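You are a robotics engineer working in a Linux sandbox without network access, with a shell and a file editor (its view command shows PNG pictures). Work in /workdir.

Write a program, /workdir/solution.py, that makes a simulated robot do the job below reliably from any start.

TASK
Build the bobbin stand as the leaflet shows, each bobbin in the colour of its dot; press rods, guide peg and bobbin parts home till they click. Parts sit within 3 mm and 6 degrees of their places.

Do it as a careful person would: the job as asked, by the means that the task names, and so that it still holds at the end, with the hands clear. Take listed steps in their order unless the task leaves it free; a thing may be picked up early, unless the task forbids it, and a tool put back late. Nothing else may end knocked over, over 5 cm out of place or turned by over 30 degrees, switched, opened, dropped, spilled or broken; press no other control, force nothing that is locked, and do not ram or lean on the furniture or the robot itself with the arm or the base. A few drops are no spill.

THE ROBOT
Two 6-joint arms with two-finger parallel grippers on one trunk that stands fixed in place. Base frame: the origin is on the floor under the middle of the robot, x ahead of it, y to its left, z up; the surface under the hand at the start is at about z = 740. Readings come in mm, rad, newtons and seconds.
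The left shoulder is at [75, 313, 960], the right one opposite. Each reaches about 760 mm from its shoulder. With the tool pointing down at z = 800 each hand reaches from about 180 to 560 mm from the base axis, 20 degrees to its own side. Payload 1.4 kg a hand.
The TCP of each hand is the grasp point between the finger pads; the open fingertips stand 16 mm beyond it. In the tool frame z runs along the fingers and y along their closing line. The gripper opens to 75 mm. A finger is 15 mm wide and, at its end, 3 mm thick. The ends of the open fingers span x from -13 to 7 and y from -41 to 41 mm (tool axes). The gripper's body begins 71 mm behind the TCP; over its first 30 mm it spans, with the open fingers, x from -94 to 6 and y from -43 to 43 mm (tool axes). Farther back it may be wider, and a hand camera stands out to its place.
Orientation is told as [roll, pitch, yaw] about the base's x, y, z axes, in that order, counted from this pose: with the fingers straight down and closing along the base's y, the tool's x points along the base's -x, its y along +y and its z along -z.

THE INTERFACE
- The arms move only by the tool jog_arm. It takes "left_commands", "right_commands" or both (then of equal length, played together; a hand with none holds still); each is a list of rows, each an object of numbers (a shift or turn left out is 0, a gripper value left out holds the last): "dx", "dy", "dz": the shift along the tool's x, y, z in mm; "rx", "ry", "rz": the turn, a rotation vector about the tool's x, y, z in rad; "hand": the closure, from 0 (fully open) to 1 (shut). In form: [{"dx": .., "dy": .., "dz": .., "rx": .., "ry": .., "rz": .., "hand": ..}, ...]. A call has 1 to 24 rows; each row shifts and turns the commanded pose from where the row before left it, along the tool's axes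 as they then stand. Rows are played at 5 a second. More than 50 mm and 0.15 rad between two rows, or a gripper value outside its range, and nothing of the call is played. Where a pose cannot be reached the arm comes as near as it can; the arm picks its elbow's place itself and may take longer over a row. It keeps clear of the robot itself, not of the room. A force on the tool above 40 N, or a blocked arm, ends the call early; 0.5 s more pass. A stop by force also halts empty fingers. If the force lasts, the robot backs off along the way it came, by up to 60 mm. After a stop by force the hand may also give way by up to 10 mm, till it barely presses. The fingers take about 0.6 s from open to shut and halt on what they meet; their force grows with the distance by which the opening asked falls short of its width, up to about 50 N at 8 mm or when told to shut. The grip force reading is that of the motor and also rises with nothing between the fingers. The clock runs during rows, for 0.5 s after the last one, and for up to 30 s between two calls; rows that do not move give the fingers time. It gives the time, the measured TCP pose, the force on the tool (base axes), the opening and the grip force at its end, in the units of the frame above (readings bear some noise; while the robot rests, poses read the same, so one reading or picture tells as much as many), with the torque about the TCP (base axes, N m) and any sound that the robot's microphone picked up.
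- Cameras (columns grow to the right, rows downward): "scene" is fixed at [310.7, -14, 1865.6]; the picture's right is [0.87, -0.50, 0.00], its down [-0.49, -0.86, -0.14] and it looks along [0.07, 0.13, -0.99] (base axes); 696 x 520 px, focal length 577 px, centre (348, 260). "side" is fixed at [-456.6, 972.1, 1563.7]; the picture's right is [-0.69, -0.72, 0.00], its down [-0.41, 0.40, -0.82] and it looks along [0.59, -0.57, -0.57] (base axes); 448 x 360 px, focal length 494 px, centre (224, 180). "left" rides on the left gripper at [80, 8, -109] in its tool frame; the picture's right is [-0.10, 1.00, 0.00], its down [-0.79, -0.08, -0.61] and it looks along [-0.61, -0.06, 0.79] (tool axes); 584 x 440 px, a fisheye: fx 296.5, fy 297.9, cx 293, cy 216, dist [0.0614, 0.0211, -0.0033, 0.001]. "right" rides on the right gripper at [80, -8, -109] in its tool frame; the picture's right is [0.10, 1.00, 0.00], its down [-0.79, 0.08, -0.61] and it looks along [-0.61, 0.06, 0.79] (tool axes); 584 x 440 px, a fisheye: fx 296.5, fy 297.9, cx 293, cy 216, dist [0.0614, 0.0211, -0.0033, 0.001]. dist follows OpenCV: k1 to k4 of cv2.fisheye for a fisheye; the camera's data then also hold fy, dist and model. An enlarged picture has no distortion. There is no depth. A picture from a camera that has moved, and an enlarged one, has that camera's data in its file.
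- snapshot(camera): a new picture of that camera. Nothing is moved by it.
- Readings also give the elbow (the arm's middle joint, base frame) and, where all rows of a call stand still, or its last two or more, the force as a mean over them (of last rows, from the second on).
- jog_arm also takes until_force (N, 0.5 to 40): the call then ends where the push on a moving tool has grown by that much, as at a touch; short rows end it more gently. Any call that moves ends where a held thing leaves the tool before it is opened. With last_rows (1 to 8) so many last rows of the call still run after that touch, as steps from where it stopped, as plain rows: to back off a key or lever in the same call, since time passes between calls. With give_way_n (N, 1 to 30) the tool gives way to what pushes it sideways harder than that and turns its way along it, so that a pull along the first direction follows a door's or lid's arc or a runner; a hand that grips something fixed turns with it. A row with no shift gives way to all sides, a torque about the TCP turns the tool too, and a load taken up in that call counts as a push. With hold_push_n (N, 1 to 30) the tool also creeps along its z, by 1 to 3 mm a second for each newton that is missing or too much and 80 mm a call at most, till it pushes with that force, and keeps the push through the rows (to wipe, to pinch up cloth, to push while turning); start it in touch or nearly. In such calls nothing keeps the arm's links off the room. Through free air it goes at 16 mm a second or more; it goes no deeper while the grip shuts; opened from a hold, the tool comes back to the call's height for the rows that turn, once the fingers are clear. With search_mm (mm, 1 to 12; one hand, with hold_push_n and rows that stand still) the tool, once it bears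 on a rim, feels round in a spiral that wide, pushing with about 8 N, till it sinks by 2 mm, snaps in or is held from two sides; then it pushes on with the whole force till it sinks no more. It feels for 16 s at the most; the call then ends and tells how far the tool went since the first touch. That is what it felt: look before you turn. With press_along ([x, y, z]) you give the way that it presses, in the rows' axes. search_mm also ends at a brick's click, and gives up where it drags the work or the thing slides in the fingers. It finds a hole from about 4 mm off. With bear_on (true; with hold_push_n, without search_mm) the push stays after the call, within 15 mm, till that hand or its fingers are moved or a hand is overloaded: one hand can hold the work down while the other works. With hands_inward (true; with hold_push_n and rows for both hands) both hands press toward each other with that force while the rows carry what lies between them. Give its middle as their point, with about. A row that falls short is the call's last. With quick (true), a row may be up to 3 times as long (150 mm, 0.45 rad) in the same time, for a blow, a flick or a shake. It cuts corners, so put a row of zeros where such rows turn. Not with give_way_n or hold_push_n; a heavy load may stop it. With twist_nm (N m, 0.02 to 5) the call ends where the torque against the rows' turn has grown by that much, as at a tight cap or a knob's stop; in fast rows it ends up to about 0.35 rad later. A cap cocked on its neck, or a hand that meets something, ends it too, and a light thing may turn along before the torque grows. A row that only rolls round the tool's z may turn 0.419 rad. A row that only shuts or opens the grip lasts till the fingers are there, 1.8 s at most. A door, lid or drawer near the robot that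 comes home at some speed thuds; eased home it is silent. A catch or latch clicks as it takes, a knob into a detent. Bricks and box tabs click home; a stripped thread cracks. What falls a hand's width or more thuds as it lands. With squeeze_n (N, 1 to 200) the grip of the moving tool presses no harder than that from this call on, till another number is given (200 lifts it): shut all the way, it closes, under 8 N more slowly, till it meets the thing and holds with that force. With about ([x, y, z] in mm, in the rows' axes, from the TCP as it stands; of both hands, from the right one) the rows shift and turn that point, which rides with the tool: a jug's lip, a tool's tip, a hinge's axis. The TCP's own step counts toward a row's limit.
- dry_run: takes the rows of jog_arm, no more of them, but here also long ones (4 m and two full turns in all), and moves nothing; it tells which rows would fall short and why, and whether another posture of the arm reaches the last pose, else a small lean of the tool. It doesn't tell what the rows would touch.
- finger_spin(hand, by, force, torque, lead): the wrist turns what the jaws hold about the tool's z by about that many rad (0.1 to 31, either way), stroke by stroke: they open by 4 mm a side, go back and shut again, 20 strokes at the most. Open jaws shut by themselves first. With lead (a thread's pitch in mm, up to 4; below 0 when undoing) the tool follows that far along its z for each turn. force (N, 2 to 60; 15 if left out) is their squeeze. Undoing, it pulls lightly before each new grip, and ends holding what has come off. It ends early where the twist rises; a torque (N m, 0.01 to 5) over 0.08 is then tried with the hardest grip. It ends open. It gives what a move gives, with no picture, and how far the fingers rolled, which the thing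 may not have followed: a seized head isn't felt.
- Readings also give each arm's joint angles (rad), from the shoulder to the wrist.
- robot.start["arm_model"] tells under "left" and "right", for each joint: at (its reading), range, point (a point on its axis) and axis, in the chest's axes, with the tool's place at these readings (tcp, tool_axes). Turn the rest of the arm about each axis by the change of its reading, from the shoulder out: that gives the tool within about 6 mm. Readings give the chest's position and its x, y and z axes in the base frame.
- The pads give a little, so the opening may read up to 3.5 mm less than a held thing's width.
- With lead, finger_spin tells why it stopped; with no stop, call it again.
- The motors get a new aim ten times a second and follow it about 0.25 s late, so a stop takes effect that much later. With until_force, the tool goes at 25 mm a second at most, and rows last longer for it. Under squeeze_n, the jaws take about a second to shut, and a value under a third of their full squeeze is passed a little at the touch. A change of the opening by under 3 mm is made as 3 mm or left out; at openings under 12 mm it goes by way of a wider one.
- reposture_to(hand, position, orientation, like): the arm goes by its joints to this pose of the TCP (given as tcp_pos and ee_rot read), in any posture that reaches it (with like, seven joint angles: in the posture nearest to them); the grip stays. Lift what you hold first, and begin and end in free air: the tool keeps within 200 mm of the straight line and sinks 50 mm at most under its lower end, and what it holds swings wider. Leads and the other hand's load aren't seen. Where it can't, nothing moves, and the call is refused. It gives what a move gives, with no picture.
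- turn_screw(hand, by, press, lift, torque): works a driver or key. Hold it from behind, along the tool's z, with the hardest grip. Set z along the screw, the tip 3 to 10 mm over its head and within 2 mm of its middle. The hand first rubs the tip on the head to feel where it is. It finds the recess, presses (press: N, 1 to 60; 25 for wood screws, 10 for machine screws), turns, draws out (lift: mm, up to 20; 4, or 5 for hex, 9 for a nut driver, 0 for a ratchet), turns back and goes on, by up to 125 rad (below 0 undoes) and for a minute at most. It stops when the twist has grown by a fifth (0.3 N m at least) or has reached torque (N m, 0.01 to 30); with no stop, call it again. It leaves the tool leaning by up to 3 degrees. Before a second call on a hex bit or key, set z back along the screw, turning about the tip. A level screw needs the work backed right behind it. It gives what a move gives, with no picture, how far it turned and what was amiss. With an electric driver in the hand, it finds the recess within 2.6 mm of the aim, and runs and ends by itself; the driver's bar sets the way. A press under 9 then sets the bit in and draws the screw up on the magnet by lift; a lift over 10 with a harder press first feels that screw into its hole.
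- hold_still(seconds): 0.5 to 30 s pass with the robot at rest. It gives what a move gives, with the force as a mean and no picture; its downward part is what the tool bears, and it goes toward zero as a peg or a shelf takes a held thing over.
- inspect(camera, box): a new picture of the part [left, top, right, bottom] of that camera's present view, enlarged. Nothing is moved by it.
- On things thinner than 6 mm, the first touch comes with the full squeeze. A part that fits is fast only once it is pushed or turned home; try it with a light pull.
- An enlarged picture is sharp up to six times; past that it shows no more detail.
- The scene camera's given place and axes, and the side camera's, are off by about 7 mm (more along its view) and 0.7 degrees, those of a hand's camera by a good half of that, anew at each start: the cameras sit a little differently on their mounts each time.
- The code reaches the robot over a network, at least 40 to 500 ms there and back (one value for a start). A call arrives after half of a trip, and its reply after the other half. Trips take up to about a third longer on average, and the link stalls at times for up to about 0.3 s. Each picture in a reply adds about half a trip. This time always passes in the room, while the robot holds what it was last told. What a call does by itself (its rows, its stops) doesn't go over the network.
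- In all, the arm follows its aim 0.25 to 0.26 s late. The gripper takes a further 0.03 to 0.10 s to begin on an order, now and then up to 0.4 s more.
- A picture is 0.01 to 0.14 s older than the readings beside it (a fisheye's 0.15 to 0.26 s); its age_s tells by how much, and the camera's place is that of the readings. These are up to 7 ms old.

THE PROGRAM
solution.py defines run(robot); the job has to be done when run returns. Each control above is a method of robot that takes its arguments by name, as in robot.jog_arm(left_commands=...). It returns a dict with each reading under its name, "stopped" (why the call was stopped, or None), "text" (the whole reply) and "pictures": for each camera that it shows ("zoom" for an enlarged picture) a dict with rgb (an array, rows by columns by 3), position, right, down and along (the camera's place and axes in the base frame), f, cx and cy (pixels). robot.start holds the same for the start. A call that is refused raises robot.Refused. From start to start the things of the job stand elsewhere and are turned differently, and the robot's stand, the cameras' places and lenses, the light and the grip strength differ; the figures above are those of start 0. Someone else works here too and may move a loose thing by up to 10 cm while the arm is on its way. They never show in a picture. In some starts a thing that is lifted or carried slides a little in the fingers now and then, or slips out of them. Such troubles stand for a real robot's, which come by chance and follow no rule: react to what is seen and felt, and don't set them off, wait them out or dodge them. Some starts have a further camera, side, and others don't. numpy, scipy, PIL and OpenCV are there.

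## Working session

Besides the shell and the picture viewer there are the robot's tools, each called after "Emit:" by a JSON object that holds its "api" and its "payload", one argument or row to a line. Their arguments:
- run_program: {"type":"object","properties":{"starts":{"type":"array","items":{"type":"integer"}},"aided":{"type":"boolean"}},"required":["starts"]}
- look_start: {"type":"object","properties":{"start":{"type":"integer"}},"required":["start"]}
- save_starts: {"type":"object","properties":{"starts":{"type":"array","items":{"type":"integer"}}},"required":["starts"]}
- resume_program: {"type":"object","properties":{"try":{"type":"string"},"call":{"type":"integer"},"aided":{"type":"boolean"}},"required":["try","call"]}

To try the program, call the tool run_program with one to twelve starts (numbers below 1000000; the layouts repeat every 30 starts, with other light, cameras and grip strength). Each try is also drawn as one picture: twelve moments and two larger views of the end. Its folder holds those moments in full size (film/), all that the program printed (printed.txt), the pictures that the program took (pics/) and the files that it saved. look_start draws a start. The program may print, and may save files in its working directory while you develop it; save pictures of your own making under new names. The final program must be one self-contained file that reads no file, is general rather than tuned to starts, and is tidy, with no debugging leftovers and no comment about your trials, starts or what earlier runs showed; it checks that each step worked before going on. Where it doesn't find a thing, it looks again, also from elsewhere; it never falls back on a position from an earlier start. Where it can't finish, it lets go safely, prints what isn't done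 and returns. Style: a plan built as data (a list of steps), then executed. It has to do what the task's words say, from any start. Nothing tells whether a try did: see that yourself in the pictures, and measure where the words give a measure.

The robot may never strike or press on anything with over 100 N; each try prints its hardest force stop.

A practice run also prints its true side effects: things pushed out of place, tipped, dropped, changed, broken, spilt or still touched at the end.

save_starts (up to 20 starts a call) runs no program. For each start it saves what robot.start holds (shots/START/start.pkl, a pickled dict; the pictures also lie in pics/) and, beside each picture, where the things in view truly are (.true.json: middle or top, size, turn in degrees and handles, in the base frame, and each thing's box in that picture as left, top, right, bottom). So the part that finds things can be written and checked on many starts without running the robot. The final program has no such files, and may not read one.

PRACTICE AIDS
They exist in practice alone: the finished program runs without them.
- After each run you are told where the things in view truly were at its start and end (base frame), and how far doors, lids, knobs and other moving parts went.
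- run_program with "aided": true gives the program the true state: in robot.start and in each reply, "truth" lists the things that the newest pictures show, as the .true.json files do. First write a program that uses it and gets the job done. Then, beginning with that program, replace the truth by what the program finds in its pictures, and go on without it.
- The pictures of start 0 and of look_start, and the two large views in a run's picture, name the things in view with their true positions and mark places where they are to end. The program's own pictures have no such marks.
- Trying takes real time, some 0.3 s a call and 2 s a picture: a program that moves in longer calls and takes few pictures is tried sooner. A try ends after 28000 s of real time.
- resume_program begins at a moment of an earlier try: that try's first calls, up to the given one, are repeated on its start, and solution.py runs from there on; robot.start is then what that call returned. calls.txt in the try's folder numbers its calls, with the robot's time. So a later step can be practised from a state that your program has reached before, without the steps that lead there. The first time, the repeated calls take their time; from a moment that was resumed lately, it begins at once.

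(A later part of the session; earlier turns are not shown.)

```bash
cd /workdir && cat src/g_*.py src/h_*.py src/hh_*.py
```

```text
# ------------------------------------------------------------ finding things

COLOURS = ("orange", "teal", "purple")
CELL = 2.0
FIELD = np.array([[100.0, -650.0], [900.0, 820.0]])


def ramp(value, low, high):
    return np.clip((value - low) / (high - low), 0, 1)


def tones(view):
    """Logarithmic redness, blueness and brightness of each pixel."""
    r, g, b = np.log(cv2.GaussianBlur(view.rgb, (0, 0), 0.6) + 8).transpose(2, 0, 1)
    return np.dstack([r - g, b - g, np.max([r, g, b], 0)])


def mat_tone(view):
    """The tones of the green table mat, which serve as this picture's white balance."""
    x, y = np.meshgrid(np.arange(260, 620, 5.0), np.arange(-400, 650, 5.0))
    pixels = view.project(np.stack([x, y, 0 * x + TABLE], -1))
    seen = view.sample(tones(view), pixels[view.shows(pixels)])
    seen = seen[seen[:, 2] > np.percentile(seen[:, 2], 70) - 0.6]
    return np.median(seen[np.argsort(seen[:, 0] + seen[:, 1])[:len(seen) // 3 + 1]], 0)


def materials(view):
    """For each material, how much each pixel looks like it (0 to 1)."""
    red, blue, bright = np.float32(tones(view) - view.mat).transpose(2, 0, 1)
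    on_mat = (np.hypot(red, blue) < 0.03) & (np.abs(bright) < 0.5)
    bright = bright - np.median(np.r_[bright[on_mat], np.zeros(3000, np.float32)])
    burnt = ramp(view.rgb, 238, 252).transpose(2, 0, 1)
    hot, yellow = red + 0.3 * burnt[0] - 0.1 * burnt[1], 0.1 * burnt[1] - blue
    grey = np.maximum(ramp(np.hypot(red - 0.09, blue - 0.05), 0.24, 0.14), burnt.min(0))
    wide, narrow = (cv2.getStructuringElement(cv2.MORPH_ELLIPSE, (n, n)) for n in (29, 13))
    streak = cv2.morphologyEx(bright, cv2.MORPH_CLOSE, narrow) - cv2.morphologyEx(bright, cv2.MORPH_OPEN, narrow)
    return {"orange": ramp(hot, 0.28, 0.42) * ramp(blue, -0.05, -0.18),
            "teal": ramp(red, -0.15, -0.35),
            "purple": ramp(blue, 0.18, 0.35) * ramp(red, 0.1, 0.25),
            "beech": ramp(hot + yellow, 0.12, 0.3) * ramp(yellow, 0.02, 0.12) * ramp(red, 0.55, 0.4) * ramp(bright, -0.3, 0.1),
            "walnut": ramp(red, 0.08, 0.2) * ramp(np.abs(blue + 0.05), 0.3, 0.2),
            "white": grey * ramp(bright, 0.1, 0.6),
            "ivory": grey * ramp(bright, 0.0, 0.3) * ramp(cv2.morphologyEx(bright, cv2.MORPH_TOPHAT, wide), 0.08, 0.25),
            "steel": grey * np.maximum(ramp(streak, 0.08, 0.25), ramp(red, 0.1, 0.16)),
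            "lit": ramp(bright, -0.75, -0.55)}


def unhidden(view, bodies):
    """A mask of the pixels that none of the bodies covers."""
    mask = np.ones(view.rgb.shape[:2], np.float32)
    for body in bodies:
        for _, corners in body.shape.pieces:
            corners = apply(body.pose, corners)
            if apply(inv(view.camera), corners)[:, 2].min() > 10:
                cv2.fillConvexPoly(mask, cv2.convexHull(view.project(corners).astype(np.int32)), 0)
    return mask


class Survey:
    """Maps of the table from above, one for each material and height, merged from several views."""

    def __init__(self, views, covers=()):
        self.views, self.sources, self.maps = views, [], {}
        for view in views:
            looks = materials(view)
            looks["lit"] *= unhidden(view, (*view.hands, *covers))
            self.sources.append((view, looks))
        self.grid = np.stack(np.meshgrid(*(np.arange(*span, CELL) for span in FIELD.T), indexing="ij"), -1)

    def map(self, material, height):
        if (material, height) not in self.maps:
            points = np.dstack([self.grid, np.full(self.grid.shape[:2], height)])
            total, weight = 0.0, 0.02
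            for view, looks in self.sources:
                pixels, rays = view.project(points), points - view.camera[:3, 3]
                lit, value = view.sample(np.dstack([looks["lit"], looks[material]]), pixels).transpose(2, 0, 1)
                distance = norm(rays, axis=-1)
                share = lit * view.shows(pixels) * np.minimum(view.focal[0] / distance, 1) * (rays[..., 2] / distance) ** 4
                total, weight = total + share * value, weight + share
            self.maps[material, height] = np.pad(np.float32(total / weight), 150)
        return self.maps[material, height]

    def search(self, template, yaws, region=FIELD, count=3, own=None):
        """The best places (score, x, y, yaw) of a template: rows of material (None: own), height, points, weight."""
        (x0, y0), (x1, y1) = ((np.clip(region, *FIELD) - FIELD[0]) / CELL).astype(int)
        scores = np.zeros((len(yaws), x1 - x0, y1 - y0), np.float32)
        for score, yaw in zip(scores, yaws):
            for material, height, points, weight in template:
                image = self.map(material or own, height)
                steps = np.rint(points @ rot(UP * yaw)[:2, :2].T / CELL).astype(int) + 150
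                score += sum(image[x0 + i:x1 + i, y0 + j:y1 + j] for i, j in steps) * (weight / len(points))
        best, found = scores.max(0), []
        for _ in range(count):
            i, j = np.unravel_index(best.argmax(), best.shape)
            found.append((float(best[i, j]), *self.grid[x0 + i, y0 + j], yaws[scores[:, i, j].argmax()]))
            cv2.circle(best, (int(j), int(i)), 12, -9, -1)
        return found


def ring(radius, at=(0, 0), n=16):
    return circle(0, radius, n)[0][:, :2] + at[:2]


def patch(x, y, nx, ny, at=(0, 0)):
    return np.array(list(itertools.product(np.linspace(-x, x, nx), np.linspace(-y, y, ny)))) + at


def border(x, y, nx, ny, at=(0, 0)):
    return np.r_[patch(x, y, nx, 2, at), patch(x, y, 2, ny + 2, at)[np.arange(2 * ny + 4) % (ny + 2) % (ny + 1) > 0]]


def degrees(*span):
    return np.radians(np.arange(*span))


PLANK_TEMPLATE = [("walnut", PLANK_TOP, border(128, 53, 10, 4), 0.5), ("walnut", PLANK_TOP, border(147, 72, 10, 4), -0.5)]
PLANK_TEMPLATE += [(colour, PLANK_TOP, ring(radius, dot, 6), weight) for colour, dot in zip(COLOURS, DOTS)
                   for radius, weight in ((4, 0.2), (16, -0.2))]
RIM_TEMPLATE = [("beech", 750.0, border(127.5, 167.5, 14, 16), 1.3), ("beech", 750.0, border(141, 181, 7, 8), -1)]
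RACK_TEMPLATE = [("beech", 768.0, patch(86, 8, 12, 2, (0, 120)), 0.4)] + [(*row[:3], row[3] * 0.6) for row in RIM_TEMPLATE]
LEAFLET_TEMPLATE = [("white", TABLE + up * 0.866, patch(0, 200, 1, 12, (up / 2, 0)), weight)
                    for up, weight in ((8, 0.6), (60, 0.4))] + [("white", TABLE, patch(0, 200, 1, 12, (-15, 0)), -1)]


def fit(views, body, covers):
    """Aligns a body with the three views that show it best."""
    counts = [len(visible_edges(view, body, covers)[0]) for view in views]
    best = [copy.copy(views[i]) for i in np.argsort(counts)[::-1][:3]]
    align(best[:1], [body, *covers], reaches=(12, 5), search=True)
    align(best, [body, *covers], [([view], spread(1.0, 0.25)) for view in best[1:]], reaches=(7, 3, 2))
    return body.match


# ------------------------------------------------------- grasps and stances

ROD_TOP = 130.0
BACK_OFF, HOVER = 50.0, 30.0
Grasp = namedtuple("Grasp", "pose width merit")
Stance = namedtuple("Stance", "score tool opening")
Move = namedtuple("Move", "score arm grasp pick place target home")


class Kind:
    """A sort of part: its shape, how it may be held, and the turns that leave it unchanged.

    lift is how far it has to rise straight up from where it lies.
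    """

    def __init__(self, name, shape, grasps, spins=36, two_ended=False, lift=16):
        self.name, self.shape, self.lift = name, shape, lift
        self.height = shape.corners[:, 2].max()
        self.middle = UP * self.height / 2
        self.grasps = [g for g in grasps if PALM.gap(apply(g.pose, shape.skin), 9) > 5]
        turns = [flat(0, 0, 0, a) for a in np.arange(spins) * 2 * np.pi / spins]
        flipped = [pose(rot(EX * np.pi), 2 * self.middle) @ T for T in turns if two_ended]
        self.turns = np.array(turns + flipped)


def grasp(tilt, contact, at, width, merit):
    """The upright part's point at is held at the pads' point contact, the tool leaning by tilt degrees."""
    upright = pose(tool_pose((0, 0, 0), 0, np.radians(tilt))[:3, :3].T, contact)
    return Grasp(upright @ shift(*-np.asarray(at, float)), width, merit)


def end_grasps(length, contact, merit):
    """Grasps of a lying part between its two ends."""
    return [Grasp(pose(rot(EX * a), contact) @ shift(0, 0, -length / 2), length, merit) for a in (np.pi / 2, -np.pi / 2)]


def tip_drop(tilt, contact):
    """How far the fingertips reach below the contact point of a tool that leans by tilt degrees."""
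    down = np.sin(np.radians(tilt)) * EX + np.cos(np.radians(tilt)) * UP
    return ((FINGER.corners - contact) @ down).max()


def boss_grasps(width):
    """Grasps of the boss on top of a disc, with the fingertips just above the disc."""
    contacts = [(tilt, np.array([3.5 if tilt > 25 else 1.0, 0, 13])) for tilt in (-35, -25, -15, 0, 15, 25, 35, 42, 49, 55, 62)]
    return [grasp(tilt, c, UP * (19 + tip_drop(tilt, c)), width, -(tilt / 70) ** 2) for tilt, c in contacts]


TILTS = (-60, -50, -40, -25, -10, 10, 25, 35, 45, 55, 62, 70)
CROSSWISE = (-120, -105, -90, -75, 80, 90, 105, 120, 130, 140)
ROD_GRASPS = [grasp(t, (0, 0, 4), UP * h, 8, -h / 150 - ((t - 35) / 60) ** 2) for t in TILTS for h in (60, 80, 105, 130)]
ROD_GRASPS += [grasp(t, (x, 0, 13.5), UP * h, 8, -2) for h in (74, 110)
               for t, x in ((62, -3), (70, -3), (90, 1), (-75, 5), (-60, 5), (-50, 5))]
CORE_GRASPS = [grasp(t, (0, 0, 6), UP * h, 33, -((t - 20) / 90) ** 2 - h / 100) for t in TILTS for h in (35, 48)]
CORE_GRASPS += [grasp(t, (0, 0, z), UP * h, 33, -1 - (z + h) / 50) for t in (-75, 80, 90) for z in (6, 11) for h in (35, 56)]
CORE_GRASPS += end_grasps(70, (0, 0, 4), -3)[:1]
PEG_GRASPS = [grasp(t, c, UP * (h + tip_drop(t, c)), 18, merit) for t in TILTS for h, merit in ((15, 0), (43, -1))
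              for c in [np.array([-4.0, 0, 8] if t > 0 else [1.0, 0, 11])]]
PEG_GRASPS += [grasp(t, (1 + 2 * (t > 110), 0, z), UP * h, 18, merit - (z - 11) / 4)
               for t in CROSSWISE for z in (11, 13.5) for h, merit in ((20, 0), (53, -1))]
PEG_GRASPS += end_grasps(60, (1, 0, 10), -1.5) + end_grasps(60, (3, 0, 12), -2)
RAIL_GRASPS = [grasp(t, (1, 0, 8), (x, 0, 3 + tip_drop(t, (1, 0, 8))), 22, -(x / 70) ** 2 - (t / 70) ** 2)
               for t in (-35, -20, 0, 15, 30, 45, 55) for x in range(-88, 89, 22)]

PEG_KIND = Kind("guide peg", PEG, PEG_GRASPS)
ROD_KIND = Kind("rod", ROD, ROD_GRASPS, two_ended=True, lift=40)
WHORL_KIND = Kind("whorl", WHORL, boss_grasps(15.6))
CORE_KIND = Kind("core", CORE, CORE_GRASPS, two_ended=True)
END_KIND = Kind("end", END, boss_grasps(24.4), lift=22)
RAIL_KIND = Kind("rail", RAIL, RAIL_GRASPS, spins=2)


def stance(arm, clutter, kind, at, hold, rise):
    """The best way for an arm to hold a part that stands at the pose at and has to rise by rise, or None."""
    tools = at @ kind.turns @ inv(hold.pose)
    lean = np.abs(tools[:, 2, 1])
    lowest = (tools[:, 2, :3] @ fingers(FINGER.corners, hold.width).T).min(1) + tools[:, 2, 3]
    tools = tools[(lean < 0.6) & (lowest > clutter.floor)]
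    if not len(tools):
        return None
    lifts = np.linspace(0, rise, int(rise / 25) + 2)
    paths = np.stack([shift(0, 0, up) @ tools for up in lifts] + [tools @ shift(0, 0, -BACK_OFF * k) for k in (0.5, 1)], 1)
    postures = arm.model.rough(paths)
    room = leeway(postures).min(1)
    wring = np.nan_to_num((postures[:, 0, 4] - np.pi / 2) ** 2 + 0.3 * postures[:, 0, 5] ** 2)
    hopes = 6 * np.minimum(room - 0.35, 0) - 0.3 * wring - 8 * tools[:, 2, 1] ** 2
    best = None
    for i in sorted(np.flatnonzero(room > 0.06), key=lambda i: -hopes[i]):
        for spare, cost in ((24, 0), (14, 0.3), (8, 0.8)):
            if best and hopes[i] - cost <= best.score:
                break
            slack, opening = 6.0, min(hold.width + spare, 75)
            for k, T in enumerate(paths[i]):
                if slack > 0:
                    slack = clutter.slack(arm.model, T, hold.width if 0 < k < len(lifts) else opening, enough=slack, graze=9)
            score = hopes[i] - cost - 1.5 * (1 - slack / 6) ** 2
            if slack > 0 and (not best or score > best.score):
                best = Stance(score, tools[i], opening)
    return best


class Planner:
    """Finds how a part gets from where it lies to its seat, by way of a resting place if need be."""

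    def __init__(self, clutter, kind, holds, support):
        self.clutter, self.kind, self.holds, self.support = clutter, kind, holds, support

    def stances(self, at, rise=None, among=None):
        """The stance for each of the holds that has one with the part at a pose."""
        lowest = apply(at, self.kind.shape.corners)[:, 2].min()
        self.clutter.floor = min(self.support(*apply(at, self.kind.middle)[:2]), TRAY, lowest)
        found = {i: stance(self.holds[i][0], self.clutter, self.kind, at, self.holds[i][1], rise or self.kind.lift)
                 for i in (range(len(self.holds)) if among is None else among)}
        return {i: s for i, s in found.items() if s}

    def ease(self, stances):
        return max((s.score + self.holds[i][1].merit for i, s in stances.items()), default=-np.inf)

    def move(self, picks, places, target, home):
        moves = [Move(self.holds[i][1].merit + picks[i].score + places[i].score, *self.holds[i], picks[i], places[i], target, home)
                 for i in picks.keys() & places.keys()]
        return max(moves, key=lambda m: m.score, default=None)

    def direct(self, picks, target, rise=None):
        return self.move(picks, self.stances(target, rise, picks), target, rise is not None)

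    def by_rest(self, picks, seat, rise, rests):
        """The move to the best resting place, scored with the move from there to the seat, or None."""
        places, best = self.stances(seat, rise), None
        if not (picks and places):
            return None
        ideal = self.ease(picks) + self.ease(places)
        for count, rest in enumerate(rests):
            if best and best.score > ideal - 0.5 - count / 10:
                break
            first = self.direct(picks, rest)
            second = first and self.direct(places, rest)
            if second and (not best or first.score + second.score > best.score):
                best = first._replace(score=first.score + second.score)
        return best

    def first_move(self, picks, seat, rise, rests):
        """The first move on the best way to the seat, or None."""
        move = self.direct(picks, seat, rise)
        if move and move.score > -4.5:
            return move
        detour = self.by_rest(picks, seat, rise, rests)
        return detour if not move or detour and detour.score - 1 > move.score else move


def viewpoints(arm, target, distances, elevations, count=4000):
    """Tool poses within easy reach whose camera looks past the fingers at the target."""
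    low, high = np.transpose([distances, np.radians(elevations), (-np.pi, np.pi), (0.08, 0.36), (-0.35, 0.35)])
    distance, elevation, azimuth, above, aside = np.random.default_rng(0).uniform(low, high, (count, 5)).T
    sight = np.c_[np.cos(elevation) * np.cos(azimuth), np.cos(elevation) * np.sin(azimuth), -np.sin(elevation)]
    angles = np.c_[azimuth + aside, elevation + above - np.pi / 2]
    tools = np.tile(np.eye(4), (count, 1, 1))
    tools[:, :3, :3] = Rotation.from_euler("ZY", angles).as_matrix() @ FINGERS_DOWN
    tools[:, :3, 3] = target - sight * distance[:, None] - tools[:, :3, :3] @ arm.model.mount[:3, 3]
    return tools[leeway(arm.model.rough(tools)) > 0.2]


def in_sight(arm, T, points, bodies=()):
    """Which of the points the hand's camera sees with the tool at T."""
    camera = T @ arm.model.mount
    seen = arm.lens.shows(arm.lens.project(points, camera), 15)
    for body in (Body(gripper_shape(round(arm.width)), T), *bodies):
        if seen.any():
            seen &= ~body.hides(camera[:3, 3], points, 1.0)
    return seen


# ------------------------------------------------------ how loose parts rest

Lie = namedtuple("Lie", "pose yaws template")
ON_SIDE = pose(rot(EY * np.pi / 2))
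HUB, DISC_FACE, AROUND_DISC = ring(8.5, n=8), ring(24), ring(37)
LIES = {
    WHORL_KIND: [Lie(np.eye(4), [0], [(None, 762, DISC_FACE, 1), (None, 762, AROUND_DISC, -0.8), ("white", 774, HUB, -0.7)])],
    END_KIND: [Lie(np.eye(4), [0], [(None, 762, DISC_FACE, 0.6), (None, 762, AROUND_DISC, -0.8), ("white", 774, HUB, 0.5)])],
    CORE_KIND: [Lie(np.eye(4), [0], [(None, 805, ring(12.5), 1), (None, 805, ring(26), -1)]),
                Lie(shift(-35, 0, 16.5) @ ON_SIDE, degrees(0, 180, 7.5),
                    [(None, 762, np.r_[patch(22, 11, 5, 3), patch(31, 6, 2, 2)], 1), (None, 762, border(41, 23, 6, 3), -1)])],
    PEG_KIND: [Lie(shift(-30, 0, 9) @ ON_SIDE, degrees(0, 360, 10),
                   [("ivory", 756, np.r_[patch(4, 5, 2, 2, (-11, 0)), patch(3, 5, 2, 2, (23, 0)), patch(6, 2, 3, 2, (6, 0))], 1),
                    ("ivory", 756, border(31, 15, 7, 2, (5, 0)), -1)])],
    RAIL_KIND: [Lie(np.eye(4), degrees(0, 180, 2), [("beech", 762, patch(101, 7, 14, 2), 1), ("beech", 762, patch(95, 20, 10, 2), -0.6),
                                                    ("beech", 762, patch(113, 5, 2, 2), -0.4)])],
    ROD_KIND: [Lie(shift(-74, 0, 4) @ ON_SIDE, degrees(0, 180, 2), [("steel", 748, patch(70, 1.5, 14, 2), 1),
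                                                                    ("steel", 748, border(84, 12, 10, 1), -1)])]}
```

```bash
cd /workdir && cat src/i_*.py
```

```text
# ----------------------------------------------------------------- the bench

Tray = namedtuple("Tray", "shape template middle wall kinds")
TRAYS = {"left": Tray(DISC_TRAY, RIM_TEMPLATE, (415, 405), 290, (WHORL_KIND, END_KIND)),
         "right": Tray(CORE_TRAY, RACK_TEMPLATE, (390, -290), -245, (PEG_KIND, ROD_KIND, CORE_KIND, RAIL_KIND))}
PLANK_FEATURES = np.array([*ROD_HOLES, *DOTS, PEG_HOLE, *(PLANK.corners[PLANK.corners[:, 2] == 0])])
ON_TABLE = spread((6, 6, 0.1), (0.02, 0.02, 3))
ABOVE_ALL = 905.0


class Part(Body):
    """A part to be fitted. While it is lost, its pose is the last one known, if any."""

    def __init__(self, kind, colour, at=None):
        super().__init__(kind.shape, at, pivot=kind.middle)
        self.kind, self.colour, self.lost, self.seated, self.views = kind, colour, at is None, False, []

    def __str__(self):
        return f"{self.colour or ''} {self.kind.name}".strip()

    @property
    def middle(self):
        return apply(self.pose, self.kind.middle)


def around(points, reach):
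    points = np.atleast_2d(points)[:, :2]
    return np.array([points.min(0) - reach, points.max(0) + reach])


def still(bodies):
    """Copies of bodies that only hide things."""
    return [Body(b.shape, b.pose) for b in bodies]


class Bench:
    """What is known of the table, and the moves and looks that keep it known."""

    def __init__(self, rig, parts):
        self.rig, self.arms, self.parts, self.scene = rig, rig.arms, parts, rig.lens("scene")
        self.plank, self.fixtures = None, {"stand": Body(STAND, np.eye(4))}
        left, right = (arm.tool[1, 3] for arm in self.arms)
        self.walls = {"right": min(-425, right - 70), "left": max(600, left + 70)}

    def standing(self, *without):
        """All things on the table but the given ones and those in a hand."""
        without = [None, *without, *(arm.held for arm in self.arms)]
        return [b for b in (self.plank, *self.fixtures.values(), *self.parts) if b not in without and b.pose is not None]

    def built(self):
        return [part for part in self.parts if part.seated]

    def loose(self):
        return [part for part in self.parts if not part.seated and all(part is not arm.held for arm in self.arms)]

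    def clutter(self, *without, beside=None):
        points = [apply(b.pose, b.shape.skin) for b in self.standing(*without)]
        if beside:
            points.append(arm_points(beside.model, beside.tool, beside.width))
            if beside.load:
                points.append(apply(beside.tool @ beside.load.pose, beside.load.shape.skin))
        floor = TRAY if TRAYS.keys() <= self.fixtures.keys() else ABOVE_ALL
        return Clutter(np.vstack(points), sorted(self.walls.values()), floor)

    def support(self, x, y):
        """The height of the surface at a spot."""
        tops = [(self.plank, (135, 60), PLANK_TOP)] + [(self.fixtures.get(name), (130, 170), TRAY) for name in TRAYS]
        return next((z for body, size, z in tops if body and (np.abs(apply(inv(body.pose), (x, y, z))[:2]) < size).all()), TABLE)

    def rests(self, part, clear_of=None):
        """Poses in which a part could be set down, on free spots that are handy for both arms."""
        points = self.clutter(part).points
        spots = patch(150, 400, 16, 41, (450, 50))
        spots = spots[spots[:, 1] > self.walls["right"] + 120]
        room = cdist(spots, points[points[:, 2] < 950, :2]).min(1)
        effort = np.max([norm(spots - column(side)[:2], axis=1) for side in SIDES.values()], 0) - 3 * np.minimum(room, 80)
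        effort[room < 30] = np.inf
        if clear_of:
            effort[norm(spots - clear_of.middle[:2], axis=1) < 170] = np.inf
        for _ in range(12):
            if np.isinf(effort).all():
                return
            x, y = spots[effort.argmin()]
            effort[norm(spots - (x, y), axis=1) < 70] = np.inf
            for lie in LIES[part.kind]:
                for yaw in lie.yaws[::len(lie.yaws) // 9 + 1]:
                    at = flat(x, y, self.support(x, y), yaw) @ lie.pose
                    if part.shape.gap(apply(inv(at), points), 12) >= 12:
                        yield at

    def planner(self, part, absent=(), holder=None):
        """A planner for all holds of a part, or for the one that a holder has on it."""
        holds = [(holder, Grasp(holder.load.pose, holder.width + 1, 0))] if holder else itertools.product(self.arms, part.kind.grasps)
        return Planner(self.clutter(part, *absent), part.kind, list(holds), self.support)

    def blockers(self, part):
        """A small set of loose parts without which a part could be taken."""
        near = [p for p in self.loose() if p is not part and not p.lost and norm(p.middle - part.middle) < 220]
        near.sort(key=lambda p: -norm(p.middle[:2] - part.middle[:2]))

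        def ease(absent):
            planner = self.planner(part, absent)
            return planner.ease(planner.stances(part.pose))

        enough = ease(near) - 2.5
        for other in list(near):
            if ease([p for p in near if p is not other]) > enough:
                near.remove(other)
        return near[::-1] if np.isfinite(enough) else []

    # Moving about

    def way_to(self, arm, T, margin):
        return self.clutter(beside=arm.other).route(arm.model, arm.q, arm.posture(T), arm.width, arm.load, margin)

    def make_room(self, arm, *tools):
        """Parks the other arm if it is near one of the tool's poses."""
        other = arm.other
        crowded, alone = (Clutter(points, (-np.inf, np.inf), 0)
                          for points in (arm_points(other.model, other.tool, other.width), np.zeros((0, 3))))
        if any(crowded.slack(arm.model, T, 75, arm.load, 14) < alone.slack(arm.model, T, 75, arm.load, 14) for T in tools):
            self.park(other)

    def travel(self, arm, T, make_way=True):
        """Takes the tool through free air to the pose T."""
        if make_way:
            self.make_room(arm, T)
        for margin in (20, 12, 6):
            path = self.way_to(arm, T, margin)
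            if path:
                return check(arm.follow(path))
            if make_way:
                self.park(arm.other)
        raise Trouble(f"there is no free way for the {arm.name} arm")

    def park(self, arm):
        T = tool_pose((310, 310 * arm.side, 1010), 0, 0.45)
        if norm(arm.tool[:3, 3] - T[:3, 3]) > 25:
            self.travel(arm, T, make_way=False)

    def overlook(self, arm, spots):
        """Pictures of spots on the table, each from as steeply above as the arm can get."""
        views = []
        for x, y in spots:
            target, clutter = np.array([x, y, TRAY]), self.clutter(beside=arm.other)
            clutter.floor = ABOVE_ALL
            tools = viewpoints(arm, target, (260, 400), (40, 90), 2000)
            sight = target - (tools @ arm.model.mount)[:, :3, 3]
            effort = np.abs(arm.model.rough(tools) - arm.q).max(1)
            for T in tools[np.argsort(norm(sight[:, :2], axis=1) + 0.5 * norm(sight, axis=1) + 40 * effort)]:
                if clutter.slack(arm.model, T, arm.width, enough=20) >= 20:
                    self.travel(arm, T)
                    views.append(arm.look())
                    break
        return views

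    def watch(self, arm, points, passes):
        """Puts the hand where it sees the points beside the other hand, which is at the first of the poses it passes."""
        holder, middle = arm.other, points.mean(0)
        tools = np.r_[[arm.tool], viewpoints(arm, middle, (170, 420), (10, 55), 12000)]
        sight = middle - (tools @ arm.model.mount)[:, :3, 3]
        hopes = 2 * np.abs(unit(sight[:, :2]) @ unit(holder.tool[:2, 1])) - norm(sight, axis=1) / 300 - np.abs(unit(sight)[:, 2])
        hopes[0] += 0.4
        clutter = self.clutter(beside=holder)
        clutter.points = np.vstack([clutter.points, *(arm_points(holder.model, T, 60) for T in passes)])
        covers = [Body(gripper_shape(round(holder.width)), passes[0]), *self.standing()]
        features, good = apply(self.plank.pose, PLANK_FEATURES), []
        for i in np.argsort(-np.nan_to_num(hopes, nan=-9)):
            if len(good) >= 60 or len(good) >= 4 and sorted(good)[-4][0] > hopes[i]:
                break
            if clutter.slack(arm.model, tools[i], arm.width, enough=20) >= (20 if i else 12):
                hidden = 1 - in_sight(arm, tools[i], points, covers).mean()
                good.append((hopes[i] - 3 * hidden - 0.1 * max(8 - in_sight(arm, tools[i], features).sum(), 0), i))
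        for hope, i in sorted(good, reverse=True)[:6]:
            trace("watch", hope, i, tools[i][:3, 3])  #dev
            path = i and self.way_to(arm, tools[i], 14)
            if path:
                check(arm.follow(path))
            if path or i == 0:
                return

    # The plank, and the arms' errors

    def spot_plank(self, view, region, latitude=ON_TABLE):
        """The plank as a view shows it somewhere in the region, or None."""
        score, x, y, yaw = Survey([view]).search(PLANK_TEMPLATE, degrees(0, 360, 4), region, 1)[0]
        plank = Body(PLANK, flat(x, y, PLANK_TOP, yaw), latitude)
        covers = [Body(p.shape, plank.pose @ inv(self.plank.pose) @ p.pose) for p in self.built()]
        align([view], [plank, *covers], reaches=(14, 5, 3, 2), search=True)
        trace("plank", score, plank.match, plank.seen)  #dev
        return plank if plank.seen > 60 and plank.match > (0.6 if score > 0.45 else 0.75) else None

    def find_plank(self):
        """Looks for the plank from above, moving the arms aside if they hide it; tells whether it has moved."""
        for arm in (None, *self.arms):
            if arm:
                self.park(arm)
            plank = self.spot_plank(self.rig.look("scene", self.scene), [(180, -280), (700, 380)])
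            if plank and (plank.seen * plank.match > 100 or arm is self.arms[-1]):
                break
        else:
            raise Trouble("the plank is not to be seen")
        self.plank = self.plank or Body(PLANK, plank.pose)
        move = plank.pose @ inv(self.plank.pose)
        features = apply(self.plank.pose, PLANK_FEATURES)
        trace("  plank moved by", norm(apply(move, features) - features, axis=1).max())  #dev
        if norm(apply(move, features) - features, axis=1).max() < 3:
            return False
        for body in (self.plank, *self.built()):
            body.pose = move @ body.pose
        return True

    def find_leaflet(self):
        x0, y0 = self.plank.pose[:2, 3]
        survey = Survey([self.rig.look("scene", self.scene)])
        score, x, y, yaw = survey.search(LEAFLET_TEMPLATE, degrees(-24, 25, 3), [(x0 + 140, -250), (900, 400)], 1)[0]
        self.fixtures["leaflet"] = Body(LEAFLET, flat(x - 5, y, TABLE, yaw) if score > 0.5 else shift(x0 + 165, y0, TABLE))

    def fit_mount(self, arm):
        """Finds how the camera sits on the hand from the fingers' edges in its picture; tells how well."""
        view = arm.look()
        fingers, view.riders = Body(finger_outline(arm.width), arm.tool, spread(3, 0.5)), []
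        align([view], [fingers], reaches=(20, 6, 3, 2), search=True)
        trace("mount", arm.name, fingers.match, deg(untwist(inv(arm.tool) @ fingers.pose)))  #dev
        return fingers.match, inv(fingers.pose) @ view.camera

    def calibrate(self, arm, count=8):
        """Learns the arm's errors by looking at the plank from unlike postures."""
        self.park(arm.other)
        arm.model.looks, mounts = [], []
        features = apply(self.plank.pose, PLANK_FEATURES)
        tools = viewpoints(arm, self.plank.pose[:3, 3], (240, 400), (25, 88))
        postures = arm.model.rough(tools) * (1.5, 1.5, 1.5, 1, 1, 0.7)
        novelty = 99 - np.abs(tools[:, 2, 3] - 1000) / 100
        clutter = self.clutter(beside=arm.other)
        while len(arm.model.looks) < count:
            i = novelty.argmax()
            if novelty[i] <= 0 or len(mounts) > len(arm.model.looks) + 4:
                raise Trouble(f"the {arm.name} hand cannot make out the plank")
            novelty[i] = 0
            if in_sight(arm, tools[i], features).sum() < 9 or clutter.slack(arm.model, tools[i], 75, enough=25) < 25:
                continue
            novelty = np.minimum(novelty, norm(postures - postures[i], axis=1))
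            self.travel(arm, tools[i])
            mounts.append(self.fit_mount(arm))
            arm.model.mount = max(mounts, key=lambda m: m[0])[1]
            view = arm.look()
            seen = self.spot_plank(view, around(self.plank.pose[:3, 3], 70), spread(8, 3))
            if seen:
                arm.model.learn(arm.q, arm.way, view.camera, seen)
                misfit = arm.model.solve(self.plank.pose)
                trace("calibrate", arm.name, deg(untwist(inv(self.plank.pose) @ seen.pose)), misfit)  #dev
                arm.update()
        if self.find_plank():
            raise Trouble("the plank has moved")
        self.fixtures["stand"].pose = shift(*np.mean([a.model.values[:2] for a in self.arms if a.model.looks], 0), 0)

    # The trays and the loose parts

    def survey(self, arm, spots=(), sought=(), guesses=()):
        """Finds the tray on an arm's side with its parts, and looks for the sought parts at further spots too."""
        tray, yaws = TRAYS[arm.name], degrees(0, 360, 2)
        covers = [b for b in (self.fixtures["stand"], self.fixtures["leaflet"], self.plank)]
        self.park(arm.other)
        arm.open(75)
        views = self.overlook(arm, [*spots, tray.middle])
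        _, x, y, _ = Survey(views, covers).search(tray.template, yaws, around(tray.middle, 170), 1)[0]
        views += self.overlook(arm, np.add([(-100, 100), (-100, -100), (80, -100), (80, 100)], (x, y)))
        score, x, y, yaw = Survey(views, covers).search(tray.template, yaws, around(tray.middle, 220), 1)[0]
        found = Body(tray.shape, flat(x, y, TABLE, yaw), spread((4, 4, 0.5), (0.1, 0.1, 1.5)))
        fit(views, found, covers)
        trace("tray", score, found.match, x, y, np.degrees(yaw))  #dev
        if score < 0.4 or found.match < 0.5:
            raise Trouble(f"the {arm.name} tray is not to be seen")
        self.fixtures[arm.name], self.walls[arm.name] = Body(tray.shape, found.pose), y + tray.wall
        region = around([(x - 130, y - 130), (x + 130, y + 130), *spots], 170)
        if tray.shape is CORE_TRAY:
            guesses = [*guesses, *(Part(ROD_KIND, None, found.pose @ shift(*hole)) for hole in RACK_HOLES)]
        parts = [p for p in self.loose() if p in sought or p.kind in tray.kinds
                 and (p.lost or ((p.middle[:2] > region[0]) & (p.middle[:2] < region[1])).all())]
        self.recognise(views, region, parts, guesses)

    def recognise(self, views, region, parts, guesses):
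        """Gives each of the parts the best place in the region at which its colours and edges show."""
        covers = still([*self.fixtures.values(), *self.built()])
        survey, scored = Survey(views, covers), [(1.0, guess) for guess in guesses]
        for kind, colour in dict.fromkeys((p.kind, p.colour) for p in parts):
            for lie in LIES[kind]:
                for score, x, y, yaw in survey.search(lie.template, lie.yaws, region, 3, colour):
                    turns = (0, np.pi) if kind is PEG_KIND else (0,)
                    scored += [(score, Part(kind, colour, flat(x, y, self.support(x, y), yaw + turn) @ lie.pose))
                               for turn in turns if score > 0.5]
        for _, guess in scored:
            guess.spread = spread((4, 4, 3), 10 if guess.kind is PEG_KIND else 2 if guess.kind is ROD_KIND else 5)
            fit(views, guess, covers)
        for part in parts:
            part.lost = True
        for score, guess in sorted(scored, key=lambda s: -s[0] - s[1].match):
            part = next((p for p in parts if p.lost and str(p) == str(guess)), None)
            taken = any(norm(p.middle - guess.middle) < 22 for p in self.parts if not p.lost)
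            trace("  guess", str(guess), score, guess.match, guess.middle, "taken" if taken else "" if part else "spare")  #dev
            if part and not taken and guess.match > 0.45:
                part.pose, part.lost, part.views = guess.pose, False, []
        show("survey", views, [*(Body(p.shape, p.pose, 1) for p in parts if not p.lost), *covers])  #dev

    def hunt(self, part, guesses):
        """Looks for a lost part near where it last was, then all over the table."""
        near = next(t.middle for t in TRAYS.values() if part.kind in t.kinds) if part.pose is None else part.middle[:2]
        arms = sorted(self.arms, key=lambda arm: norm(near - column(arm.side)[:2]))
        rounds = [(arms[0], ring(70, near, 3))]
        rounds += [(arm, patch(150, 230, 3, 3, (400, 220 * arm.side))) for arm in arms]
        for arm, spots in rounds:
            self.survey(arm, spots, [part], copy.deepcopy(guesses))
            if not part.lost:
                return
        raise Trouble(f"the {part} is not to be found")

    def sharpen(self, arm, part, mm, turn):
        """Corrects the pose of a part from where the hand now is."""
        view = arm.look(apply(part.pose, part.shape.corners))
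        probe = Body(part.shape, part.pose, spread(mm, turn), part.kind.middle)
        bodies, older = [probe, *still(self.standing(part))], part.views[-2:]
        align([view], bodies, reaches=(24, 8, 3), search=True)
        match = probe.match
        align([view, *older], bodies, [([v], spread(0.8, 0.2)) for v in older], reaches=(8, 3, 2))
        trace("sharpen", str(part), match, probe.match, probe.seen, deg(untwist(inv(part.pose) @ probe.pose)))  #dev
        show("sharpen", [view], bodies)  #dev
        if match < 0.35:
            part.lost = True
            raise Trouble(f"the {part} is not where it was")
        part.pose = probe.pose
        part.views.append(view)

    def check_neighbours(self, arm, part):
        """Makes sure that the loose parts which the hand sees around a part have stayed in place."""
        view = arm.look()
        for other in self.loose():
            if other is not part and not other.lost and norm(other.middle - part.middle) < 180:
                probe = Body(other.shape, other.pose, spread(2, 1.5), other.kind.middle)
                align([view], [probe, *still(self.standing(other))], reaches=(10, 3, 2), search=True)
                trace("  neighbour", str(other), probe.match, probe.seen)  #dev
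                if probe.seen > 40 and probe.match < 0.3:
                    part.lost = other.lost = True
                    raise Trouble(f"the {other} is not where it was")

    def measure(self, shape, at, focus, holder=None):
        """Aligns both hands' cameras with the stand, and a part that is near the pose at with both.

        Gives the part as a body, and the true pose of the tool that holds it.
        """
        groups = {arm: [arm.look(), arm.look(focus)] for arm in self.arms}
        stand = [Body(b.shape, b.pose, FIXED) for b in (self.plank, *self.built())]
        probe = Body(shape, holder.tool @ holder.load.pose if holder else at, None, shape.corners.mean(0))
        for group in groups.values():
            align(group[:1], [*stand, probe], [(group, spread(2.5, 0.5))], reaches=(14, 4), search=True)
        if holder:
            probe.pose = groups[holder][0].camera @ inv(holder.model.mount) @ holder.load.pose
        probe.spread, views = spread(1.5, 2), sum(groups.values(), [])
        align(views, [*stand, probe], [(group, spread(0.7, 0.15)) for group in groups.values()], reaches=(16, 6, 3, 2), search=True)
        tool = groups[holder][0].camera @ inv(holder.model.mount) if holder else None
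        trace("measure", probe.match, probe.seen, stand[0].match, stand[0].seen, *(("hand", deg(untwist(inv(tool) @ probe.pose @ inv(holder.load.pose))), "tool", deg(untwist(inv(holder.tool) @ tool))) if holder else ()))  #dev
        show("measure", views, [*stand, probe])  #dev
        if sum(b.match * b.seen for b in stand) <= 0.35 * sum(b.seen for b in stand):
            raise Trouble("the stand is not where it was")
        return probe, tool
```

```bash
cd /workdir && cat src/j_*.py
```

```text
# --------------------------------------------------- taking and fitting parts

PECKS = np.r_[[(0, 0), (0, 0)], ring(1.1, n=3), ring(2.0, n=4)]


class Hand:
    """What an arm does with a part."""

    def __init__(self, bench, arm):
        self.bench, self.arm = bench, arm

    def take(self, part, move, rise):
        arm, bench = self.arm, self.bench
        part.pose, hold = move.pick.tool @ move.grasp.pose, inv(move.grasp.pose)
        arm.open(move.pick.opening)
        bench.make_room(arm, move.pick.tool, shift(0, 0, rise) @ move.pick.tool)
        ready = move.pick.tool @ shift(0, 0, -BACK_OFF)
        bench.travel(arm, ready)
        try:
            self.approach(part, hold)
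            arm.open(0)
            trace("grip", arm.width, arm.force)  #dev
            if not -5 < arm.width - move.grasp.width < 3:
                raise Trouble(f"the grip on the {part} is {arm.width:.0f} mm wide")
        except Trouble:
            part.lost = True
            arm.open(move.pick.opening)
            arm.straight(ready, step=8)
            raise
        arm.held, arm.load = part, Load(part.shape, inv(arm.tool) @ part.pose)
        check(arm.straight(shift(0, 0, rise) @ arm.tool, step=5))
        self.feel()

    def approach(self, part, hold):
        """Brings the open fingers around a part, looking again as they get nearer."""
        arm, bench = self.arm, self.bench
        planned = part.middle
        bench.sharpen(arm, part, 3.5, 5)
        bench.check_neighbours(arm, part)
        if norm(part.middle - planned) > 12:
            raise Trouble(f"the {part} is not where it was")
        arm.settle(part.pose @ hold @ shift(0, 0, -24), 2.0)
        bench.sharpen(arm, part, 2, 3)
        arm.settle(part.pose @ hold @ shift(0, 0, -9), 1.3)
        arm.settle(part.pose @ hold, 1.0, tries=4)

    def feel(self):
        """Finds how the held part sits in the fingers."""
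        arm, probes = self.arm, []
        self.check_grip()
        at = arm.tool @ arm.load.pose
        view = arm.look(apply(at, arm.load.shape.corners))
        for wide in (1, 3, 6):
            latitude = spread(np.array([2, 0.7, 2]) * wide, np.array([1.5, 4, 1.5]) * wide, arm.tool[:3, :3])
            probes.append(Body(arm.load.shape, at, latitude, inv(arm.load.pose)[:3, 3]))
            align([view], probes[-1:], reaches=(16 + 8 * wide, 8, 3, 2), search=True)
            trace("feel", probes[-1].match, probes[-1].seen, deg(untwist(inv(arm.tool) @ probes[-1].pose @ inv(arm.load.pose))))  #dev
            if probes[-1].match > 0.65:
                break
        best = max(probes, key=lambda probe: probe.match - 0.08 * probes.index(probe))
        show("feel", [view], [best])  #dev
        if best.match > 0.3:
            arm.load = Load(arm.load.shape, inv(arm.tool) @ best.pose)

    def check_grip(self):
        if self.arm.width < 3:
            raise Trouble(f"the {self.arm.held} has slipped from the fingers")

    def set_down(self, tool, opening, rise):
        """Lets go of the held part at a pose of the tool."""
        arm, part = self.arm, self.arm.held
        self.bench.make_room(arm, tool)
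        self.bench.travel(arm, shift(0, 0, rise) @ tool)
        self.check_grip()
        arm.straight(shift(0, 0, -2.5) @ tool, step=4, rest=1)
        part.pose, part.views = tool @ arm.load.pose, []
        self.release(opening)

    def release(self, opening):
        arm = self.arm
        arm.open(opening)
        arm.held = arm.load = None
        check(arm.straight(arm.tool @ shift(0, 0, -12), step=4))
        check(arm.straight(arm.tool @ shift(0, 0, 12 - BACK_OFF), step=12))


class Guide:
    """Leads a held part down onto its seat. Heights count from the seat."""

    def __init__(self, hand, step, planned):
        self.hand, self.bench, self.arm, self.part = hand, hand.bench, hand.arm, hand.arm.held
        self.step, self.planned, self.gates = step, planned, [gate - step.seat[2] for gate in step.gates]
        self.foot = UP * self.part.kind.height * (planned[2, 2] < 0)
        self.feet = self.foot + np.outer((-88, 88) if self.part.kind is RAIL_KIND else (0,), EX)
        self.seat, self.bias, self.clicks = apply(planned, self.foot), np.eye(4), self.arm.rig.clicks
        self.part.pose = planned

    @property
    def clicked(self):
        return self.arm.rig.clicks > self.clicks

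    def goal(self, height, aside=(0, 0)):
        turn = self.planned[:3, :3]
        if self.part.kind is not RAIL_KIND:
            turn = swing(self.part.pose[:3, 2], self.planned[:3, 2]) @ self.part.pose[:3, :3]
        return pose(turn, self.seat + (*aside, height) - turn @ self.foot)

    def tool(self, height, aside=(0, 0)):
        return self.bias @ self.goal(height, aside) @ inv(self.arm.load.pose)

    def where(self):
        """The part's pose by the arm's readings."""
        return inv(self.bias) @ self.arm.tool @ self.arm.load.pose

    def height(self):
        return apply(self.where(), self.foot)[2] - self.seat[2]

    def passes(self, height):
        """The poses that the tool will pass from a height on."""
        return [self.tool(h) for h in np.linspace(height, 0, int(height / 45) + 2)] + [self.tool(0) @ shift(0, 0, -BACK_OFF)]

    def hover(self):
        top = self.tool(self.gates[0] + HOVER)
        self.bench.make_room(self.arm, *self.passes(self.gates[0] + HOVER))
        self.bench.travel(self.arm, top)
        self.hand.feel()

    def watch(self, height):
        """Has the other hand look at where the foot comes to a height."""
        across = 12 * unit(self.arm.tool[:3, 0] * (1, 1, 0))
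        mouths = apply(self.goal(height), self.feet)
        points = np.array([mouth + side * across + up * UP for mouth in mouths for side in (-1, 1) for up in (2, 12, 24)])
        self.bench.watch(self.arm.other, points, self.passes(height + 4))

    def look(self, height):
        """Measures with both hands' cameras where the part is in the fingers and over the stand."""
        arm = self.arm
        for again in (False, True):
            if again:
                self.hand.feel()
            self.hand.check_grip()
            focus = np.r_[apply(self.where(), self.part.shape.corners), apply(self.goal(height - 20), self.feet)]
            probe, tool = self.bench.measure(self.part.shape, self.where(), focus, arm)
            if probe.match > 0.45:
                break
        else:
            raise Trouble(f"the {self.part} is not to be seen in the fingers")
        self.part.pose, self.bias = probe.pose, arm.tool @ inv(tool)
        arm.load = Load(probe.shape, inv(tool) @ probe.pose)
        trace("  offset", apply(probe.pose, self.feet) - apply(self.planned, self.feet), np.degrees(probe.pose[:2, 2]))  #dev

    def sink(self, height):
        """Goes down to a height, looking again whenever the part meets with resistance."""
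        for _ in range(5):
            if self.height() < height + 4 or not self.arm.straight(self.tool(height), step=12, until_force=12)["stopped"]:
                return
            self.look(self.height())
        raise Trouble(f"the {self.part} catches on its way down")

    def thread(self, height):
        """Brings the foot past a rim at a height, pecking round about if it catches."""
        arm = self.arm
        self.watch(height)
        if height + 12 < self.height() < height + HOVER + 10:
            self.look(height)
        self.sink(height + 6)
        for attempt, aside in enumerate(PECKS):
            if attempt % 2 == 0 or attempt == 1:
                self.look(height)
            arm.settle(self.tool(height + 2.5, aside), 1.0, apply(arm.load.pose, self.feet))
            if all(self.dip(height - depth, aside) for depth in (4, 7.5)):
                return
            check(arm.straight(self.tool(height + 5, aside), step=4))
        raise Trouble(f"the {self.part} does not go in")

    def dip(self, height, aside):
        """Goes down to a height, stirring a little if the part stays behind; tells whether it got there."""
        check(self.arm.straight(self.tool(height, aside), step=1.5))
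        trace("  dip", height, self.height(), self.arm.force)  #dev
        if self.height() > height + 2.4 and not self.clicked:
            self.stir(height, aside)
            trace("  stirred", self.height(), self.arm.force)  #dev
        return self.height() < height + 2.4 or self.clicked

    def stir(self, height, aside=(0, 0)):
        check(self.arm.straight(*(self.tool(height, spot) for spot in (*ring(2.2, aside, 8), aside))))

    def press(self):
        """Pushes the part home with a growing force, straight along its axis, and eases off again."""
        arm = self.arm
        check(arm.straight(self.tool(0), step=3, rest=2))
        point, asked, idle = apply(arm.load.pose, self.foot), np.zeros(3), arm.force
        for _ in range(int(self.step.force / 2.5)):
            felt = idle - arm.force
            trace("  press", self.height(), asked, felt, self.clicked)  #dev
            if self.clicked or -felt[2] > self.step.force:
                break
            asked = asked - 4 * UP - 0.5 * felt * (1, 1, 0)
            if arm.push(self.tool(max(self.height() - 1, 0)), point, asked)["stopped"]:
                break
        arm.push(self.tool(0), point, np.zeros(3))

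    def lead(self):
        """Threads the part and presses it home."""
        for gate in self.gates:
            if self.height() > gate - 4:
                self.thread(gate)
        if self.height() > 20:
            self.watch(0)
            self.sink(12)
            self.look(0)
        for attempt in range(3):
            self.press()
            if self.clicked:
                return
            self.look(0)
            if self.height() < 1.5 and (attempt == 1 or not self.step.clicks):
                return
            self.stir(-2)
        if self.height() > 2:
            raise Trouble(f"the {self.part} does not go home")

    def withdraw(self):
        if self.arm.width >= 3 and self.height() < self.gates[0] + 15:
            self.arm.straight(self.tool(self.gates[0] + HOVER), step=8, until_force=15)
```

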